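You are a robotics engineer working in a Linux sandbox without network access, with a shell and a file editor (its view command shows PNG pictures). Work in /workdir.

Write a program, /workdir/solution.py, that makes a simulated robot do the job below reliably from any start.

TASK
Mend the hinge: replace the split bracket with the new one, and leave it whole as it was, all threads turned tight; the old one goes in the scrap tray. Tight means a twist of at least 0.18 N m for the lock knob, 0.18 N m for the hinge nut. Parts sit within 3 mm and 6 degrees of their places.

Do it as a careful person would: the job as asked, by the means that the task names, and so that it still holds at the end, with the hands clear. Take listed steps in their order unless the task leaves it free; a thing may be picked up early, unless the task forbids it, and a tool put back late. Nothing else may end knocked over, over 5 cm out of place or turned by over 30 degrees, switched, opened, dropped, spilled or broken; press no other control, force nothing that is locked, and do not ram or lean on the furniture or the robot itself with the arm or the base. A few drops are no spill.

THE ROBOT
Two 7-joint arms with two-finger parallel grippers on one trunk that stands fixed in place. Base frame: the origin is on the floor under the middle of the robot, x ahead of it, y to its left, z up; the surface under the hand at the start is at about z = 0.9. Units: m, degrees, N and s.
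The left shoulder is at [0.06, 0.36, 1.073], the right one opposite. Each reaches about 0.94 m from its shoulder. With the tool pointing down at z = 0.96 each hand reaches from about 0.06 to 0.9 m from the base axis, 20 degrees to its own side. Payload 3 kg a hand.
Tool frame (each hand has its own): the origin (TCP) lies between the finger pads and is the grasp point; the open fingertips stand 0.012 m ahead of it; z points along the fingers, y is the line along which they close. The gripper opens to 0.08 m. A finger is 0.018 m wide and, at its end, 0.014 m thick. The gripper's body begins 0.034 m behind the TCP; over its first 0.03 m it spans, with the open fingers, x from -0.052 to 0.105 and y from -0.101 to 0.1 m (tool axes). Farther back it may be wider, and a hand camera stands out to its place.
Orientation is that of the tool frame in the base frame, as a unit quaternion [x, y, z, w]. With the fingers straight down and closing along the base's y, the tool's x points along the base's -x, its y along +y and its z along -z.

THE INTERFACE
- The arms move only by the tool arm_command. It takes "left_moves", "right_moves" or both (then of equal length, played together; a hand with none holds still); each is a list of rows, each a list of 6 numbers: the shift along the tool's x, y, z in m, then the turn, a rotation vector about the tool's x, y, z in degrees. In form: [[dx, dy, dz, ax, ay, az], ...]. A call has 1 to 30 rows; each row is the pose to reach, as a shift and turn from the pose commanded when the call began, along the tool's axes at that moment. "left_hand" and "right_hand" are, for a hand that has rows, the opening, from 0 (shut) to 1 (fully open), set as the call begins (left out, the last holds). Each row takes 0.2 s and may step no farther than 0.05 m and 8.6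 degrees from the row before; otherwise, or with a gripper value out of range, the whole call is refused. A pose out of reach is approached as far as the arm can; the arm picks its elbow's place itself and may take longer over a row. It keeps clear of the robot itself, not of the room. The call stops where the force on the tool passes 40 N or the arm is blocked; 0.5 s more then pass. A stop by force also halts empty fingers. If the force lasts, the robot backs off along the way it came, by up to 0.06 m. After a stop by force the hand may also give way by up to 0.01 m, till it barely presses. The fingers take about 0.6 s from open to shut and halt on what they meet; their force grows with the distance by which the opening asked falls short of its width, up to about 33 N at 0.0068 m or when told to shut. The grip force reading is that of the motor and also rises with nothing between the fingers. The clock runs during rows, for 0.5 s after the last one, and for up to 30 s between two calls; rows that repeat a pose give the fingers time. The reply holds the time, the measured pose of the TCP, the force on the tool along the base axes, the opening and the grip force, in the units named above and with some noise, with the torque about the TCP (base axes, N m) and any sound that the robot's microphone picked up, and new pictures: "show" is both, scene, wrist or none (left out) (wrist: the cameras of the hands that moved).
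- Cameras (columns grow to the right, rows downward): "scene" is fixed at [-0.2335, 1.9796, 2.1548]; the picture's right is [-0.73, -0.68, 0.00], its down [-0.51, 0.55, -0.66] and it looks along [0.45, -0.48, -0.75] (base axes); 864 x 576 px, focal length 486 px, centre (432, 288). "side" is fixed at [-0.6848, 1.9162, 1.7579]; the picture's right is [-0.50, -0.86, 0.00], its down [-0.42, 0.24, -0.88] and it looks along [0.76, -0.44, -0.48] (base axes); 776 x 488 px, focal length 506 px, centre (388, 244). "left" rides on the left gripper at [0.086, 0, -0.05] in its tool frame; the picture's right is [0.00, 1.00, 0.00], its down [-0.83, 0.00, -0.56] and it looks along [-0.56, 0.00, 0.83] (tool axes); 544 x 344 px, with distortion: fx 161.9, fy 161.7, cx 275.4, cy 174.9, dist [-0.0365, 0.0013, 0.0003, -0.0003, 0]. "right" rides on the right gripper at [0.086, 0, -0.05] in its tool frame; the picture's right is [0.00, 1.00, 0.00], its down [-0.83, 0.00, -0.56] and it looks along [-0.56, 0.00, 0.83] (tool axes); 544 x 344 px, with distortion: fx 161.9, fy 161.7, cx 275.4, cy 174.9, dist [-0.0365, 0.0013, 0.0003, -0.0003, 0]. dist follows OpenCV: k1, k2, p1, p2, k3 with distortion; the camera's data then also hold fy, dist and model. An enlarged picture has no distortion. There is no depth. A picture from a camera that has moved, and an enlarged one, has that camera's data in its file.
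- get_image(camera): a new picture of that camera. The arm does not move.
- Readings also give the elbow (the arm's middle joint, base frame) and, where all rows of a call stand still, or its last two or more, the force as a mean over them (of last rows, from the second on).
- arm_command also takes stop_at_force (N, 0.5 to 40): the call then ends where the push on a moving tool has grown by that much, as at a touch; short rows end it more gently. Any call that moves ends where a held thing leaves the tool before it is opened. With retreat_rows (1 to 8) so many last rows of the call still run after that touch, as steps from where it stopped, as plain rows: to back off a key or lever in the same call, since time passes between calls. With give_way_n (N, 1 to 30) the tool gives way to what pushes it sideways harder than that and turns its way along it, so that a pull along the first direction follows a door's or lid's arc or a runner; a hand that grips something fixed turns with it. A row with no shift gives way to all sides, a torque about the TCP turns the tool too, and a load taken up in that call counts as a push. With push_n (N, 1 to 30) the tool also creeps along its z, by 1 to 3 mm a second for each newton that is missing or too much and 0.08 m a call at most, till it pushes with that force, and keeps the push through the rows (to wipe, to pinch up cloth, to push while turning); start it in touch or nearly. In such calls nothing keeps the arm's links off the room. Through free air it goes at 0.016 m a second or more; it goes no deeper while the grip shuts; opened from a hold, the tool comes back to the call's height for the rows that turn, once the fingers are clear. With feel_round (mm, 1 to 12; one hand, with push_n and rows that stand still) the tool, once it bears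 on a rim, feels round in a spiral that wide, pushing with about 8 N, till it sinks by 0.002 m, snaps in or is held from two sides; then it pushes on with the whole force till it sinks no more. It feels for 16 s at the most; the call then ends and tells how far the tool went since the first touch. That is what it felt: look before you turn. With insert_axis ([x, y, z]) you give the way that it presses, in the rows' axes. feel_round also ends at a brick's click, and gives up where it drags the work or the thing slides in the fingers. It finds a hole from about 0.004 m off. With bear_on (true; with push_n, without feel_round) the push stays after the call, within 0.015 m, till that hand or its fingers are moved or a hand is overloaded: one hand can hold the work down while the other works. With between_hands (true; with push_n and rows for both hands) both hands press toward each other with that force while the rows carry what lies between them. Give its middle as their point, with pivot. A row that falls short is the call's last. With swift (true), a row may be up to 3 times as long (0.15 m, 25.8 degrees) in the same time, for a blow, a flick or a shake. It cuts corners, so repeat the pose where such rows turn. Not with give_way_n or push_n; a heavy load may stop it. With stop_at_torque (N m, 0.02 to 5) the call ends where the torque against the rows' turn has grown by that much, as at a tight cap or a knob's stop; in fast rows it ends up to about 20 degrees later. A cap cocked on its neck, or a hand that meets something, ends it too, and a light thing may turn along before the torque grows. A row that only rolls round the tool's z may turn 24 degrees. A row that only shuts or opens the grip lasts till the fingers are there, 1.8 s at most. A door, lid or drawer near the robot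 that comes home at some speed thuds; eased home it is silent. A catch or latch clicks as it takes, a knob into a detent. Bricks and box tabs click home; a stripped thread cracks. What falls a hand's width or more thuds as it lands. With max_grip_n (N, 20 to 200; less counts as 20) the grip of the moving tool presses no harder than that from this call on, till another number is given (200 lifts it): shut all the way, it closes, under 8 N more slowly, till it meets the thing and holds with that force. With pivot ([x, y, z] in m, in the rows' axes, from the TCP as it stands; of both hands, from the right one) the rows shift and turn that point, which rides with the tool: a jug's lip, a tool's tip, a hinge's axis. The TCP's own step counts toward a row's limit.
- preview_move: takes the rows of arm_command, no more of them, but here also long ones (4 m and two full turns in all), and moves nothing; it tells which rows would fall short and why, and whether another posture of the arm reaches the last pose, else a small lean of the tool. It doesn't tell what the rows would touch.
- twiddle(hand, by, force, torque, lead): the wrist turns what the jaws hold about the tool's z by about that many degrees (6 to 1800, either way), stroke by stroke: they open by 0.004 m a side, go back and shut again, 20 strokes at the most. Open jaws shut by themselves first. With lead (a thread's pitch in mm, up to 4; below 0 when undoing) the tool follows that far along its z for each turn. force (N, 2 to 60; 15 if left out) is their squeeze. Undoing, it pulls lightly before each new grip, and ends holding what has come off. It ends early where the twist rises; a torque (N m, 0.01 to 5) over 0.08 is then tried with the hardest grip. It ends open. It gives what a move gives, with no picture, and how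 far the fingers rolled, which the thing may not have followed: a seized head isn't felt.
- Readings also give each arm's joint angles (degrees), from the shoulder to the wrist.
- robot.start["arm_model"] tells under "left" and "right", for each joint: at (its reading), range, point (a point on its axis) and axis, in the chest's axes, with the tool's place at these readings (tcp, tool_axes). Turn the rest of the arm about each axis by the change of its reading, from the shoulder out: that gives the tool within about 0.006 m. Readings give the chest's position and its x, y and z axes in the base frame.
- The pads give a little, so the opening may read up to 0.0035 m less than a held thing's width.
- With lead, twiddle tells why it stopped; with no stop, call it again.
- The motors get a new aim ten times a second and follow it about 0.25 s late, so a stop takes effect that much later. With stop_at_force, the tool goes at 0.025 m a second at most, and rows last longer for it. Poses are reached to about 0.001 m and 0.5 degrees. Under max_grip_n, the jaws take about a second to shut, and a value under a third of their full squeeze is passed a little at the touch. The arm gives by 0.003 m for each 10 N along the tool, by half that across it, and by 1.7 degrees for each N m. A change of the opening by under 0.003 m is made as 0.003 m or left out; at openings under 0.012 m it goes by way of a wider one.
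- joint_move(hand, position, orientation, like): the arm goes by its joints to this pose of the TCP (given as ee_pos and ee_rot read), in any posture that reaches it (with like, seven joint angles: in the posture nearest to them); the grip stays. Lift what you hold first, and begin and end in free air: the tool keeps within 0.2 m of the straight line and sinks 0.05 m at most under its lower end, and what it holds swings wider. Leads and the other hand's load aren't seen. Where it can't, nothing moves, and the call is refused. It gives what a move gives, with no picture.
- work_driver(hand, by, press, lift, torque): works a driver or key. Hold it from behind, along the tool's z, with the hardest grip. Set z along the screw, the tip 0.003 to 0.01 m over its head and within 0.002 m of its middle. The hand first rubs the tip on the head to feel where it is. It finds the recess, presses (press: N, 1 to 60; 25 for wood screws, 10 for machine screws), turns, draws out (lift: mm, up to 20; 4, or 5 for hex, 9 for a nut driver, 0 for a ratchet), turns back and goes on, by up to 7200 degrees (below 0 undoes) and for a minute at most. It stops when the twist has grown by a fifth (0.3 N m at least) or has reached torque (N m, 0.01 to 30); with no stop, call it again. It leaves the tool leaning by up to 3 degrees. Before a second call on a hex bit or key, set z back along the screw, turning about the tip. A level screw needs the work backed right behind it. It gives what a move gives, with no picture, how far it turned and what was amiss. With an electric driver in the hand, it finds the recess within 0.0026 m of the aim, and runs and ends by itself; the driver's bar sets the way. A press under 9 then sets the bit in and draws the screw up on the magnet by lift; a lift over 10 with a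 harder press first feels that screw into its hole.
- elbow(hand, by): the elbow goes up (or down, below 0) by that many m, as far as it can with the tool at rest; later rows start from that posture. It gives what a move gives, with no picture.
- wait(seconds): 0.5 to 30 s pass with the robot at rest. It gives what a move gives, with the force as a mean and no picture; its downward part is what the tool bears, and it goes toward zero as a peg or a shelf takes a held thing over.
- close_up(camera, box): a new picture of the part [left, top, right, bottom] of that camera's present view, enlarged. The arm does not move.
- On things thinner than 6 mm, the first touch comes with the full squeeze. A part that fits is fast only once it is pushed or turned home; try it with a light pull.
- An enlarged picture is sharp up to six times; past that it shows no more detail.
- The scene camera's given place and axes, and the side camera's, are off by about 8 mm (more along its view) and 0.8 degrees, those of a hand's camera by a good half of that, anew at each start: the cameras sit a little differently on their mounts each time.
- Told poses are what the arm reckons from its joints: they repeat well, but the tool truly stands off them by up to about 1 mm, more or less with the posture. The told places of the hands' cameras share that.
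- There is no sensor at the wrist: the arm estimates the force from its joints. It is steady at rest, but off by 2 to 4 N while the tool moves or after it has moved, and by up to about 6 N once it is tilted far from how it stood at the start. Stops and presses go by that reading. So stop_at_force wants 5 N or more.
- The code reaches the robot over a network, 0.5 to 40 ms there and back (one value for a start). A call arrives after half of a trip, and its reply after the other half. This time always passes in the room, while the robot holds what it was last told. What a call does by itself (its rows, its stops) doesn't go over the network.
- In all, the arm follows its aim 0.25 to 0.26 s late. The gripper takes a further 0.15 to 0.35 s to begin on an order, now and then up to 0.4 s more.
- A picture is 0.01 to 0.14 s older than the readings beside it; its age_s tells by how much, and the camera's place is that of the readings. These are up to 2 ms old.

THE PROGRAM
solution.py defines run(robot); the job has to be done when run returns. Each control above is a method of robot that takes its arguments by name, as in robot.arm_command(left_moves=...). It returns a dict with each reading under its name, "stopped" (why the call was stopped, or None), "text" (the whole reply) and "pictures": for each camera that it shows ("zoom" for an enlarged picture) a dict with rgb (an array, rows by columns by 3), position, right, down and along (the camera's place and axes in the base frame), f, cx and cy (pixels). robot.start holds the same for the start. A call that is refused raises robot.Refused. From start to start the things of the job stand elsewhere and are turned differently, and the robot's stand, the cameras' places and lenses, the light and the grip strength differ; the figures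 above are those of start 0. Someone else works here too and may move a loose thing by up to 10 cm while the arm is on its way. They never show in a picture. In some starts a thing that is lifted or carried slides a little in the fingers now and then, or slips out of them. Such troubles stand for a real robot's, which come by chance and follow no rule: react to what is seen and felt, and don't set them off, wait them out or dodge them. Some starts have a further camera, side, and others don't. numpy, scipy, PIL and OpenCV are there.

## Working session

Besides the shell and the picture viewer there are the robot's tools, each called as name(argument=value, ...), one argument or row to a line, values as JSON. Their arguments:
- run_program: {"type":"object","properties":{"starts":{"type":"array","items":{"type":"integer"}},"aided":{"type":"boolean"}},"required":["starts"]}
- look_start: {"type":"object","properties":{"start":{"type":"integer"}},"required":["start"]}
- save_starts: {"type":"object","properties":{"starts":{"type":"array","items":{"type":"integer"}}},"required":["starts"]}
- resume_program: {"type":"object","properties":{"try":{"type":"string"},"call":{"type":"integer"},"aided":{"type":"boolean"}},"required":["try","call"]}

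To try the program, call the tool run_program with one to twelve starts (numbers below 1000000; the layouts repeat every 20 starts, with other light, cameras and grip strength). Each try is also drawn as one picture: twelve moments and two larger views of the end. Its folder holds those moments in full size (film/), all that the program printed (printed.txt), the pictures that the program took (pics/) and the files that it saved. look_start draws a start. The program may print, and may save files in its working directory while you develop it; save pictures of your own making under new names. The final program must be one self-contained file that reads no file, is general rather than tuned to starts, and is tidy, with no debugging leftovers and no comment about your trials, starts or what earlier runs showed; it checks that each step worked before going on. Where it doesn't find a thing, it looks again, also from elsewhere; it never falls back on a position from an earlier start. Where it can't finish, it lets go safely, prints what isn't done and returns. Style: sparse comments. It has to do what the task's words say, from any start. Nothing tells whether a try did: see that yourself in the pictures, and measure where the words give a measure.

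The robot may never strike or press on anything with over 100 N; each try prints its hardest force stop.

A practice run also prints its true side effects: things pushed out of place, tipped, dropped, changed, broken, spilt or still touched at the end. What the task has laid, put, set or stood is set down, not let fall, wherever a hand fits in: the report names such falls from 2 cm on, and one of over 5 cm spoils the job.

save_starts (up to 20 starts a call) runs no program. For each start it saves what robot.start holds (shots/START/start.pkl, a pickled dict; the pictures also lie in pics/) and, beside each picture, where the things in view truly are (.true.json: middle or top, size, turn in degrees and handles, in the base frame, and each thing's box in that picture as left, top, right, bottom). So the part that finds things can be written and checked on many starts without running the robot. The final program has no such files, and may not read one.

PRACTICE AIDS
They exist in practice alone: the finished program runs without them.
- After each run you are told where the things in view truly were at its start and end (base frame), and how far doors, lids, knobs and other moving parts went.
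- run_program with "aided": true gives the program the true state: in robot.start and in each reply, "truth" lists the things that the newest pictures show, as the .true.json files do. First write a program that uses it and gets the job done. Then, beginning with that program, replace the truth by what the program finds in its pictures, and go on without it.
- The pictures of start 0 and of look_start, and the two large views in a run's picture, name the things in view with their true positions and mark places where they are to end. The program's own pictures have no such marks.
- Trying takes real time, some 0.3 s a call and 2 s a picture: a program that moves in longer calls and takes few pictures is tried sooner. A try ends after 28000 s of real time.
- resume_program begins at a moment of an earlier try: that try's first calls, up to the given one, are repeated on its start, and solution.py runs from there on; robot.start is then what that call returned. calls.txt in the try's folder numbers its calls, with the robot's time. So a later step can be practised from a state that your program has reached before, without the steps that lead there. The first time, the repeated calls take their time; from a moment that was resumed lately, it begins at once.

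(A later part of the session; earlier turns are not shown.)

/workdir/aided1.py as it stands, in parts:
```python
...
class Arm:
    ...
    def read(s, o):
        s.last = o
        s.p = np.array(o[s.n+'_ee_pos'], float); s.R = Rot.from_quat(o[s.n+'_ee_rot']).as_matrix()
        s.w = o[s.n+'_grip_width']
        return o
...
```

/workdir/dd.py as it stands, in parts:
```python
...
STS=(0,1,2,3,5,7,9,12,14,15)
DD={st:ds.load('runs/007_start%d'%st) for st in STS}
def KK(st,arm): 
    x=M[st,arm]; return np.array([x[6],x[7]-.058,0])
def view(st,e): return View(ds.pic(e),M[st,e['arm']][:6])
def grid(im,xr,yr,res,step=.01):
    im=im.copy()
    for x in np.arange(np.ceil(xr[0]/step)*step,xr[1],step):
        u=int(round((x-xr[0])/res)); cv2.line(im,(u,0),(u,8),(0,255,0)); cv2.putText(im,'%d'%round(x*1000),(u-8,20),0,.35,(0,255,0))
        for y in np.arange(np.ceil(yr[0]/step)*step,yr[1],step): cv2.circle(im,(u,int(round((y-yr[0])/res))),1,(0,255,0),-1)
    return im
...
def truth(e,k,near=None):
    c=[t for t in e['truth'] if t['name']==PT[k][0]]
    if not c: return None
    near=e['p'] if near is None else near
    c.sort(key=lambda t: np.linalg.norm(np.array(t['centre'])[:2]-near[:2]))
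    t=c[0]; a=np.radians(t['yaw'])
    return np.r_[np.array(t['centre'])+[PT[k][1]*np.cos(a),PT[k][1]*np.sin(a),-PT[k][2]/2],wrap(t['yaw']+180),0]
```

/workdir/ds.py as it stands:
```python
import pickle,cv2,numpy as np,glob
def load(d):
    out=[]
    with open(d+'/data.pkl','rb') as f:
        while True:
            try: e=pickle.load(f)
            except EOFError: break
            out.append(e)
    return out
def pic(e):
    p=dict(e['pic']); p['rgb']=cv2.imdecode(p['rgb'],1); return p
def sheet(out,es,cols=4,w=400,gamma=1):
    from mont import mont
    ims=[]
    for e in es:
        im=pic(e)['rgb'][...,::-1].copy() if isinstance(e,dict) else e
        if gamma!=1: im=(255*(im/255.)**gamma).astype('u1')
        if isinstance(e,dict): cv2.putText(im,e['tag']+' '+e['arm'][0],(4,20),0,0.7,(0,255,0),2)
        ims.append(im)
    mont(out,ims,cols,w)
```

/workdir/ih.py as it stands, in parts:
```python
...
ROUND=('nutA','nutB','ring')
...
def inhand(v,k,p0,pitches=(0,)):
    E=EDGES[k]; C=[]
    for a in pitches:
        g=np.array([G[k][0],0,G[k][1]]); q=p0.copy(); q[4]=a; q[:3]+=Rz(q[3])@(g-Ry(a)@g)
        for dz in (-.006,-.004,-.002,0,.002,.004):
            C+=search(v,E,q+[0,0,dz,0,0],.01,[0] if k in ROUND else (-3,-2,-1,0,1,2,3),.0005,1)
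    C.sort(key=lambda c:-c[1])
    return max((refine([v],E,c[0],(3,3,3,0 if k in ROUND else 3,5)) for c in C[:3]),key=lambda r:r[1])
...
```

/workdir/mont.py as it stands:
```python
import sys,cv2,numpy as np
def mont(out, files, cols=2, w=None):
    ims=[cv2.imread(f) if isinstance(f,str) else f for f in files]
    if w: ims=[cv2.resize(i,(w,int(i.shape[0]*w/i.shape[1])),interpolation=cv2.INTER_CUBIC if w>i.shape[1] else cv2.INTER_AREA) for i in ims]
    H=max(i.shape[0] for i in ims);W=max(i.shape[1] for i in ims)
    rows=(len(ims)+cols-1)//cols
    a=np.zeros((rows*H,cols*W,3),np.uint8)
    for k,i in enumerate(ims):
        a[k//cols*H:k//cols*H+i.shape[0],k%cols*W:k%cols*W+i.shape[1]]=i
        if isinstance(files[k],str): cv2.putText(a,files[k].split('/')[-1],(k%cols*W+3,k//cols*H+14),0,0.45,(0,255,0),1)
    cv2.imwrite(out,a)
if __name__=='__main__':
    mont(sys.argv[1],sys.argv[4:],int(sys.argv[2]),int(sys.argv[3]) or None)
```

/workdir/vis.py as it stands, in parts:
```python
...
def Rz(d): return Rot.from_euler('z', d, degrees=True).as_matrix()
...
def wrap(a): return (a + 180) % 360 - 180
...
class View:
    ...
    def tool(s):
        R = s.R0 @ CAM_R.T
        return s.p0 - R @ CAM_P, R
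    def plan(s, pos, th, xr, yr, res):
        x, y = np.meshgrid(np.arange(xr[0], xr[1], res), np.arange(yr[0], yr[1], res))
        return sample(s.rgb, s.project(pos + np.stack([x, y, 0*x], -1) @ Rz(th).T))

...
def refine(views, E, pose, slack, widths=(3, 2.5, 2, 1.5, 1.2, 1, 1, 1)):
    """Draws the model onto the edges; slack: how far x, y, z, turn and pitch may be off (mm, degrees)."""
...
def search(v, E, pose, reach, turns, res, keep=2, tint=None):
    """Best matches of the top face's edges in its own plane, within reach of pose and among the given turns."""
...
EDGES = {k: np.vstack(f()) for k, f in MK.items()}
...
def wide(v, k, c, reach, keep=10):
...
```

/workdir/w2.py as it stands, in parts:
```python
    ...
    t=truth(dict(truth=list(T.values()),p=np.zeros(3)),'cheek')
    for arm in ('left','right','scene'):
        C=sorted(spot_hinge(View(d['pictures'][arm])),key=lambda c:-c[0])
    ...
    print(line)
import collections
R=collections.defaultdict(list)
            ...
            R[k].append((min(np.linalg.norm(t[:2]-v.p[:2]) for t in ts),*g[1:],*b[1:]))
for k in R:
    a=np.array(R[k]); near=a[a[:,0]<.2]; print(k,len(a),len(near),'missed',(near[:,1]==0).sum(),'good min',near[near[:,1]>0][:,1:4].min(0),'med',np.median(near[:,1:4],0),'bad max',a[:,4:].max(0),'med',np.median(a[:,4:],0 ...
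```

```bash
cd /workdir; python3 - <<'E'
s=open('w2.py').read()
a=s.index("    for arm in ('left'"); b=s.index('import collections')
s=s[:a]+'''    for arm in ('left','right'):
        v=View(d['pictures'][arm]); C=wide(v,'nut',np.r_[v.p[0]+.1,v.p[1],.978],.4,6); line+=' | '
        for c in C[:3]: line+='%.2f %.2f %.1f (%.0f %.0f)  '%(*c[1:],*((c[0][:2]-t[:2])*1000))
    if s%3==0: print(line)
'''+s[b:]
s=s.replace("near=a[a[:,0]<.2];","near=a[a[:,0]<.24];").replace("for k in R:\n","for k in R:\n    if not any(r[0]<.24 and r[1]>0 for r in R[k]): print(k,np.array(R[k])[:3]); continue\n")
open('w2.py','w').write(s)
E
python3 w2.py
```

```text
 0 | 1.22 0.75 1.0 (11 118)  1.20 0.75 1.0 (12 59)  0.50 0.58 0.0 (-134 279)   | 1.24 0.90 1.0 (-4 60)  1.13 0.72 1.0 (-5 116)  0.43 0.40 0.1 (145 -132)  
 3 | 1.23 0.90 1.0 (-1 108)  1.22 0.91 1.0 (-1 48)  0.56 0.63 0.7 (115 651)   | 1.36 0.91 1.0 (1 57)  1.34 0.86 1.0 (1 117)  0.53 0.62 0.0 (112 -164)  
 6 | 1.34 0.92 1.0 (2 112)  1.28 0.88 1.0 (2 56)  0.68 0.62 1.0 (113 654)   | 1.27 0.90 1.0 (-0 68)  1.21 0.81 1.0 (-0 127)  0.45 0.53 0.1 (80 -155)  
 9 | 1.42 0.88 1.0 (-1 121)  1.39 0.88 1.0 (-1 63)  0.70 0.61 0.6 (111 641)   | 1.44 0.91 1.0 (-3 110)  1.42 0.93 1.0 (-4 54)  0.51 0.49 0.0 (175 -111)  
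12 | 1.17 0.72 1.0 (12 115)  1.15 0.72 1.0 (12 54)  0.57 0.67 0.0 (-65 348)   | 1.20 0.94 1.0 (5 57)  1.12 0.82 1.0 (5 115)  0.48 0.55 1.0 (94 -161)  
15 | 1.34 0.94 1.0 (9 117)  1.31 0.88 1.0 (10 60)  0.58 0.61 0.8 (111 646)   | 1.15 0.63 1.0 (-6 58)  1.10 0.61 1.0 (-7 113)  0.43 0.59 0.1 (71 -177)  
18 | 1.19 0.72 1.0 (-3 65)  1.18 0.73 1.0 (-2 121)  0.48 0.55 0.7 (83 641)   | 1.09 0.68 1.0 (-2 114)  1.03 0.71 1.0 (-2 57)  0.34 0.49 0.1 (90 -174)  
nutA 24 18 missed 0 good min [1.38 0.91 1.  ] med [1.51 0.99 1.  ] bad max [0.48 0.85 1.  ] med [0.34 0.53 0.57] lost 0
knob 24 18 missed 12 good min [1.34 0.87 1.  ] med [0. 0. 0.] bad max [0.47 0.65 0.98] med [0.35 0.47 0.34] lost 12
cheek 24 18 missed 0 good min [1.23 0.93 1.  ] med [1.42 0.95 1.  ] bad max [0.57 0.78 0.68] med [0.52 0.71 0.65] lost 0
ring 18 18 missed 12 good min [1.32 1.   1.  ] med [0. 0. 0.] bad max [1.15 0.82 1.  ] med [0.9  0.76 1.  ] lost 12
spacer 18 12 missed 0 good min [1.15 0.9  1.  ] med [1.27 0.96 1.  ] bad max [0.42 0.67 0.66] med [0.38 0.54 0.49] lost 0
handle [[0.17 0.   0.   0.   0.84 0.64 1.  ]
 [0.28 1.31 0.94 1.   0.84 0.66 1.  ]
 [0.17 0.   0.   0.   0.79 0.7  1.  ]]
tray 6 6 missed 0 good min [1.06 0.9  1.  ] med [1.09 0.95 1.  ] bad max [0.83 0.75 1.  ] med [0.7 0.7 1. ] lost 0
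```

```bash
cd /workdir; for s in 0 15 7; do echo == $s; grep -B3 -A2 "left the tool" runs/007_start$s/log.txt | sed 's/ F \[.*\] M [-0-9.]* w/ w/; s/j \[[^]]*\]//' | cut -c1-330 | head -8; done; grep -h "^ *[0-9]* . \(on [5-9]\|undo [5-9]\|pull\)\|twist" runs/007_start9/log.txt | sed 's/ j \[.*//' | cut -c1-130 | sed -n '1,4p;14,32p'
```

```text
== 0
 536 l undo 7 rise 0.0029 t 181.4 p [0.6056, 0.0182, 1.0034] yaw 66.9 w 0.0247 33.1  
 539 l pull t 182.1 p [0.6056, 0.0175, 1.0068] yaw 66.9 w 0.0247 33.2  
 542    truth nutA [0.605, 0.018, 1.016] 54.0 0 [1.008, 1.025]
 544 l STOP t 184.3 p [0.5291, 0.0201, 1.0253] yaw 6.3 w 0.0 24.6  ['stopped in row 4 (left hand): the held thing left the tool; the commanded pose is now the measured one']
 550 l over nutA t 188.2 p [0.5205, 0.0195, 0.9305] yaw -0.0 w 0.0 24.8  
 550    truth nutA [0.52, 0.08, 0.908] -18.0 0 [0.9, 0.916]
== 15
1899 l lifted nutB t 743.2 p [0.5704, 0.0296, 0.9489] yaw 0.0 w 0.0244 40.6  
1900    truth nutB [0.571, 0.03, 0.939] -15.0 0 [0.931, 0.947]
1900    in hand nutB lift [ 0.0001 -0.0003  0.0005] 0.0 0.0244
1906 l STOP t 745.3 p [0.6259, 0.0264, 1.0262] yaw 45.5 w 0.0 31.7  ['heard: thud', 'stopped in row 3 (left hand): the held thing left the tool; the commanded pose is now the measured one']
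1912 l over nutB t 749.0 p [0.6555, 0.0258, 1.0098] yaw 69.7 w 0.0 31.7  
1913    truth nutB [0.655, -0.032, 0.986] 121.0 0 [0.978, 0.994]
== 7
 964 r grip handle t 332.4 p [0.5046, -0.0646, 0.967] yaw 90.0 w 0.0218 38.8  
 966    truth handle [0.504, -0.064, 0.963] -90.0 0 [0.953, 0.973]
 966    in hand handle grip [-0.0005  0.001   0.    ] 0.0 0.0218
 973 r STOP t 334.6 p [0.5045, -0.0645, 1.0041] yaw 90.2 w 0.0 30.3  ['stopped in row 2 (right hand): the held thing left the tool; the commanded pose is now the measured one']
 973 r lifted handle t 334.6 p [0.5045, -0.0645, 1.0041] yaw 90.2 w 0.0 30.3  ['stopped in row 2 (right hand): the held thing left the tool; the commanded pose is now the measured one']
 974    truth handle [0.504, -0.063, 0.97] -90.0 8 [0.947, 0.993]
 974    in hand handle lift [ 0.0004  0.0007 -0.0301] -0.16236591970621816 0.0
 271 l undo 5 rise 0.0010 t 88.2 p [0.4551, 0.1759, 1.0003] yaw 74.0 F [-3.1, -2.0, -1.3] M 0.24 w 0.025 40.1
 307 l undo 6 rise 0.0006 t 95.8 p [0.4549, 0.1758, 1.0013] yaw 74.0 F [-1.3, -2.0, -4.0] M 0.19 w 0.0248 39.9
 337 l undo 7 rise 0.0022 t 103.2 p [0.4551, 0.1764, 1.0036] yaw 74.0 F [1.4, 2.2, -0.5] M 0.08 w 0.0245 39.8
 342 l pull t 104.0 p [0.4552, 0.1763, 1.0064] yaw 74.0 F [0.9, 0.0, -1.9] M -0.01 w 0.0248 40.0
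1676 r on 6 sink 0.0004 t 624.4 p [0.454, 0.0608, 1.0011] yaw -21.2 F [-3.5, -1.7, -0.1] M -0.36 w 0.041 40.0
1693    twist [-0.36, 0.68, 0.68, 0.42, 0.59] -0.03
1779 l pull test 0.0000 t 658.0 p [0.4544, 0.1183, 1.0006] yaw -220.5 F [-1.5, -2.5, -3.2] M 0.21 w 0.0245 40.3
1891 l on 5 sink 0.0008 t 694.3 p [0.454, 0.1184, 0.997] yaw -220.5 F [-4.2, 2.0, 2.1] M 0.2 w 0.0245 39.8
1920 l on 6 sink 0.0009 t 701.9 p [0.4542, 0.1186, 0.9957] yaw -220.5 F [-5.5, 1.6, 1.9] M 0.06 w 0.025 39.8
1942 l on 7 sink 0.0002 t 707.9 p [0.4555, 0.1178, 0.9956] yaw -9.5 F [1.4, -1.2, 1.2] M 0.13 w 0.0245 40.1
1963    twist [0.13, 0.46, 0.54, 0.66, 0.62] 0.23
2049 l pull test 0.0000 t 737.3 p [0.4544, 0.1762, 1.0] yaw -213.8 F [2.1, 0.0, -4.6] M 0.22 w 0.0245 40.0
2155 l on 5 sink 0.0007 t 772.5 p [0.4546, 0.1763, 0.9958] yaw -214.0 F [-3.8, 2.8, 1.6] M 0.24 w 0.0245 40.4
2176 l on 6 sink 0.0009 t 780.0 p [0.4546, 0.1762, 0.9951] yaw -214.0 F [-0.2, 3.9, 2.1] M 0.27 w 0.025 40.4
2191 l on 7 sink 0.0003 t 785.9 p [0.4546, 0.1758, 0.9946] yaw -20.4 F [-0.5, 2.1, 1.1] M 0.18 w 0.0248 39.7
2207    twist [0.18, 0.49, 0.57, 0.57, 0.4] 0.19
```

```bash
cd /workdir; cat > t.py <<'E'
from dd import *
import collections
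from ih import inhand,G,ROUND
np.set_printoptions(precision=2,suppress=True,linewidth=200)
R=collections.defaultdict(list);KS=collections.defaultdict(list)
S=dict(cheek=0,spacer=.087,handle=0,ring=0,old=0,new=0,knob=0,nutA=.058,nutB=.116)
for st in STS:
    D=DD[st]
    for i,e in enumerate(D[:-1]):
        w=e['tag'].split()
        if w[0]=='after' and truth(e,w[1])[2]>.91:
            k=w[1];E=EDGES[k];t=truth(e,k);v=view(st,e)
            p,q=refine([v],E,search(v,E,t,.006,[0] if k in ROUND else (-1,0,1),.0005)[0][0],(3,3,0,0 if k in ROUND else 3,0))
            KS[st,e['arm'][0]].append('*%s(%.1f %.1f)'%(k[:3],*((p[:2]-[0,S[k]]-KK(st,e['arm'])[:2])*1000)))
        if w[0]!='pre' or not D[i-1]['tag'].startswith('look'): continue
        k=w[1];E=EDGES[k];t=truth(e,k)
        if np.linalg.norm(t[:2]-truth(D[i-1],k)[:2])>.01: continue
        if k=='knob': t[2]=.978 if t[2]>.95 else .9
        a,b=view(st,D[i-1]),view(st,e); tu=[0] if k in ROUND else (-2,-1,0,1,2)
        p,q=refine([a],E,search(a,E,t,.006,tu,.0005)[0][0],(3,3,0,0 if k in ROUND else 3,0))
        p2,q2=refine([b],E,search(b,E,t,.006,tu,.0005)[0][0],(3,3,0,0 if k in ROUND else 3,0))
        j,q=refine([a,b],E,(p+p2)/2,(3,3,2,0 if k in ROUND else 3,0),(6,4,3,2,1.5,1,1,1))
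        if t[2]>.91: KS[st,e['arm'][0]].append('%s(%.1f %.1f)'%(k[:3],*((j[:2]-[0,S[k]]-KK(st,e['arm'])[:2])*1000)))
        if D[i+1]['tag']!='grip '+k or D[i+1]['w']<.01: continue
        row=[]
        for n in (1,2,3):
            v=view(st,D[i+n]); tp,tR=v.tool(); yaw=np.degrees(np.arctan2(-tR[1,0],-tR[0,0]))
            if n==1:
                j0=j.copy()
                if k in ROUND: j0[3]=yaw
                if k=='knob': j0[3]=yaw+180*(round(wrap(j[3]-yaw)/36)%2)
                rel=Rz(-yaw)@(j0[:3]-tp); dth=j0[3]-yaw
            g=np.r_[tp+Rz(yaw)@rel,yaw+dth,0]
            f,q=inhand(v,k,g); d=Rz(-yaw)@(f[:3]-g[:3])*1000; row+=[d[0],d[1],d[2]]
        R[k].append([(j[2]-t[2])*1000,*row])
for k in R:
    a=np.array(R[k]); m=np.median(a,0); print(k,len(a),'z2view, grip xyz, lift xyz, over xyz\n  med',m,'\n  mad',1.48*np.median(np.abs(a-m),0))
for k in KS: print(k,' '.join(KS[k]))
E
python3 t.py
```

```text
Traceback (most recent call last):
  File "/workdir/t.py", line 27, in <module>
    v=view(st,D[i+n]); tp,tR=v.tool(); yaw=np.degrees(np.arctan2(-tR[1,0],-tR[0,0]))
              ~^^^^^
IndexError: list index out of range
```

```bash
cd /workdir; sed -i "s/if D\[i+1\]\['tag'\]!='grip '+k or/if i+3>=len(D) or D[i+3]['w']<.01 or D[i+1]['tag']!='grip '+k or/" t.py; python3 t.py
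```

```text
cheek 11 z2view, grip xyz, lift xyz, over xyz
  med [ 0.36  0.04  0.15  0.04 -0.22  0.3   0.05 -0.28  0.11  0.05] 
  mad [0.34 0.25 0.75 0.29 0.15 0.56 0.26 0.23 0.68 0.44]
spacer 14 z2view, grip xyz, lift xyz, over xyz
  med [ 0.37 -0.03  0.28 -0.11 -0.03  0.29 -0.15  0.1   0.19 -0.28] 
  mad [0.42 0.35 0.49 0.3  0.21 0.56 0.24 0.46 0.51 0.26]
handle 10 z2view, grip xyz, lift xyz, over xyz
  med [-0.28  0.1   0.4   0.09  1.1   0.23  0.11  0.25  0.23  0.09] 
  mad [0.35 0.76 0.52 0.78 1.77 0.6  0.82 0.87 0.58 0.59]
ring 11 z2view, grip xyz, lift xyz, over xyz
  med [ 0.1   0.62  0.47 -0.35  0.78  0.51 -0.45  0.65  0.41 -0.43] 
  mad [0.29 0.3  0.41 0.13 0.46 0.52 0.13 0.13 0.56 0.25]
old 8 z2view, grip xyz, lift xyz, over xyz
  med [ 0.31  0.31  0.38 -0.65  0.3   0.27 -0.76  0.15  0.25 -0.35] 
  mad [0.49 0.18 0.71 0.4  0.1  0.6  0.47 0.34 0.54 0.52]
new 7 z2view, grip xyz, lift xyz, over xyz
  med [-0.01  0.05 -0.17  0.51 -0.01  0.04  0.56 -0.11 -0.19  0.54] 
  mad [0.37 0.13 0.59 0.54 0.04 0.78 0.45 0.31 0.3  0.68]
knob 2 z2view, grip xyz, lift xyz, over xyz
  med [-0.05 -0.14  0.88 -0.2  -0.01  0.87 -0.31  0.67  0.94 -0.66] 
  mad [0.41 0.36 1.93 0.23 0.32 1.89 0.19 0.5  1.86 0.22]
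nutA 2 z2view, grip xyz, lift xyz, over xyz
  med [ 0.49  0.3   0.17 -0.03  0.17  0.14  0.01 -0.06  0.18  0.13] 
  mad [0.28 0.02 0.51 0.23 0.13 0.54 0.11 0.26 0.56 0.02]
nutB 1 z2view, grip xyz, lift xyz, over xyz
  med [ 0.82  0.69 -0.26 -0.74  0.59 -0.27 -0.66 -0.22 -0.3  -0.23] 
  mad [0. 0. 0. 0. 0. 0. 0. 0. 0. 0.]
(0, 'l') nut(0.1 0.2) nut(0.1 0.2)
(1, 'l') nut(-0.1 -0.4) nut(-0.1 -0.5) che(0.3 0.1) spa(0.1 0.1) *new(0.8 0.5) *spa(0.2 1.4)
(1, 'r') kno(-0.1 -0.2) han(0.0 0.2) rin(-0.1 -0.0) old(0.3 -0.2)
(2, 'l') nut(-0.4 -0.2) nut(-0.3 0.0) che(0.5 0.1) spa(-0.2 0.3)
(2, 'r') kno(-0.1 0.5) han(0.4 0.1) rin(-0.0 -0.7) old(0.1 -0.4)
(3, 'l') nut(-0.1 -0.6) nut(-0.2 -0.1) che(-0.1 1.1) spa(-0.2 0.9)
(3, 'r') kno(-0.3 0.4) han(-0.4 1.3) rin(-0.1 1.2) old(0.3 0.7)
(5, 'l') nut(0.8 0.3) nut(0.4 0.2) che(-0.5 -0.3) spa(-0.3 -0.3)
(5, 'r') kno(0.6 -0.6) han(0.2 0.3) rin(-0.1 -0.1) old(0.7 0.1)
(7, 'l') nut(-0.1 0.1) nut(-0.5 0.4) che(-0.1 -0.2) spa(-0.1 0.2)
(7, 'r') kno(0.5 0.2) han(-0.4 1.7)
(9, 'l') nut(0.3 -0.1) nut(0.1 -0.0) che(-0.2 0.4) spa(-0.1 0.5) *new(-0.1 0.5) *spa(0.6 -0.3) *che(0.3 -0.1) *nut(-0.2 -0.0) *nut(-0.4 0.2)
(9, 'r') kno(-0.1 0.5) han(0.5 -0.0) rin(0.3 -0.6) old(-0.1 -0.4) *rin(-0.9 -0.5) *han(0.7 0.6) *kno(-0.2 0.1)
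(12, 'l') nut(0.4 -0.1) nut(0.1 -0.3) che(0.3 1.0) spa(0.2 0.8) *new(-0.2 1.2)
(12, 'r') kno(0.8 -0.1) han(0.6 0.9) rin(-0.0 0.4) old(0.2 0.2)
(14, 'l') nut(0.3 -0.6) nut(-0.2 -0.3) che(0.6 -0.2) spa(-0.4 0.5) *new(-0.3 0.2) *spa(-0.4 0.1)
(14, 'r') kno(0.2 -0.1) han(0.3 0.6) rin(0.3 0.2) old(0.3 -0.1)
(15, 'l') nut(-0.1 -0.4) nut(-0.4 -0.4) che(0.3 -0.0) spa(-0.3 -0.0) *new(-0.0 -0.3) *spa(0.3 -1.0) *che(0.1 -0.4) *nut(0.5 0.1)
(15, 'r') kno(-0.6 -1.5) han(0.5 -0.3) rin(-0.8 -0.1) old(-1.1 -0.8) *rin(-0.5 -1.1) *han(0.5 -0.2) *kno(-1.0 -1.1)
```

```bash
cd /workdir; cat runs/00[5-8]_start*/log.txt | grep -o "\[['\"].*" | sed 's/[0-9.]\+/N/g; s/left\|right/H/g' | sort | uniq -c | sort -rn | cut -c1-420 | head -14
cat > t.py <<'E'
from dd import *
from mont import mont
res=.0004
def avg(tag,z,xr,yr=(-.045,.045)):
    A=[]
    for st in STS:
        for e in [e for e in DD[st] if e['tag']==tag][:1]:
            A.append(view(st,e).plan(KK(st,e['arm'])+[0,0,z],90,xr,yr,res))
    im=np.mean(A,0); im=255*(im/np.percentile(im,99.5)).clip(0,1)**.7
    return grid(im.astype('u1')[...,::-1],xr,yr,res,.02)
ims=[]
for z in (.91,.945,.955,.965,.975):
    ims+=[avg('look handle',z,(-.18,-.06)),avg('wide studs spacer',z,(-.18,-.06)),avg('survey',z,(.15,.29)),avg('wide studs bare',z,(.15,.29)),avg('look nutB',z,(.15,.29))]
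mont('v/a.png',ims,5)
E
python3 t.py
```

```text
    113 ["stopped in row N (H hand): the force on the tool changed by as much as was asked; the commanded pose now lies on the row's line, as far along as the tool got"]
     48 ['stops so far: N, the hardest at N N']
     16 ['H hand out of reach, approached as far as the arm can: row N (row N: the arm is stretched; short by N m and N degrees)']
     14 ['stops so far: N, the hardest at N N', "stopped in row N (H hand): the force on the tool changed by as much as was asked; the commanded pose now lies on the row's line, as far along as the tool got"]
     10 ['stopped in row N (H hand): the torque grew by the amount asked; the commanded pose is now the measured one']
      3 ['stops so far: N, the hardest at N N', 'stopped in row N (H hand): the force on the tool passed its limit at N N (the readings are from after the stop); the commanded pose is now the measured one']
      3 ['stopped in row N (H hand): the held thing H the tool; the commanded pose is now the measured one']
      2 ['the H tool went since the first touch: [N, N, -N]', 'stopped in row N (H hand): it sank and bears again, or is held from two sides; the commanded pose is now the measured one']
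      2 ['the H tool went since the first touch: [-N, -N, N]', 'stopped in row N (H hand): it sank and bears again, or is held from two sides; the commanded pose is now the measured one']
      1 ['the H tool went since the first touch: [-N, -N, -N]', 'stopped in row N (H hand): it sank and bears again, or is held from two sides; the commanded pose is now the measured one']
      1 ['heard: thud', 'stopped in row N (H hand): the held thing H the tool; the commanded pose is now the measured one']
```

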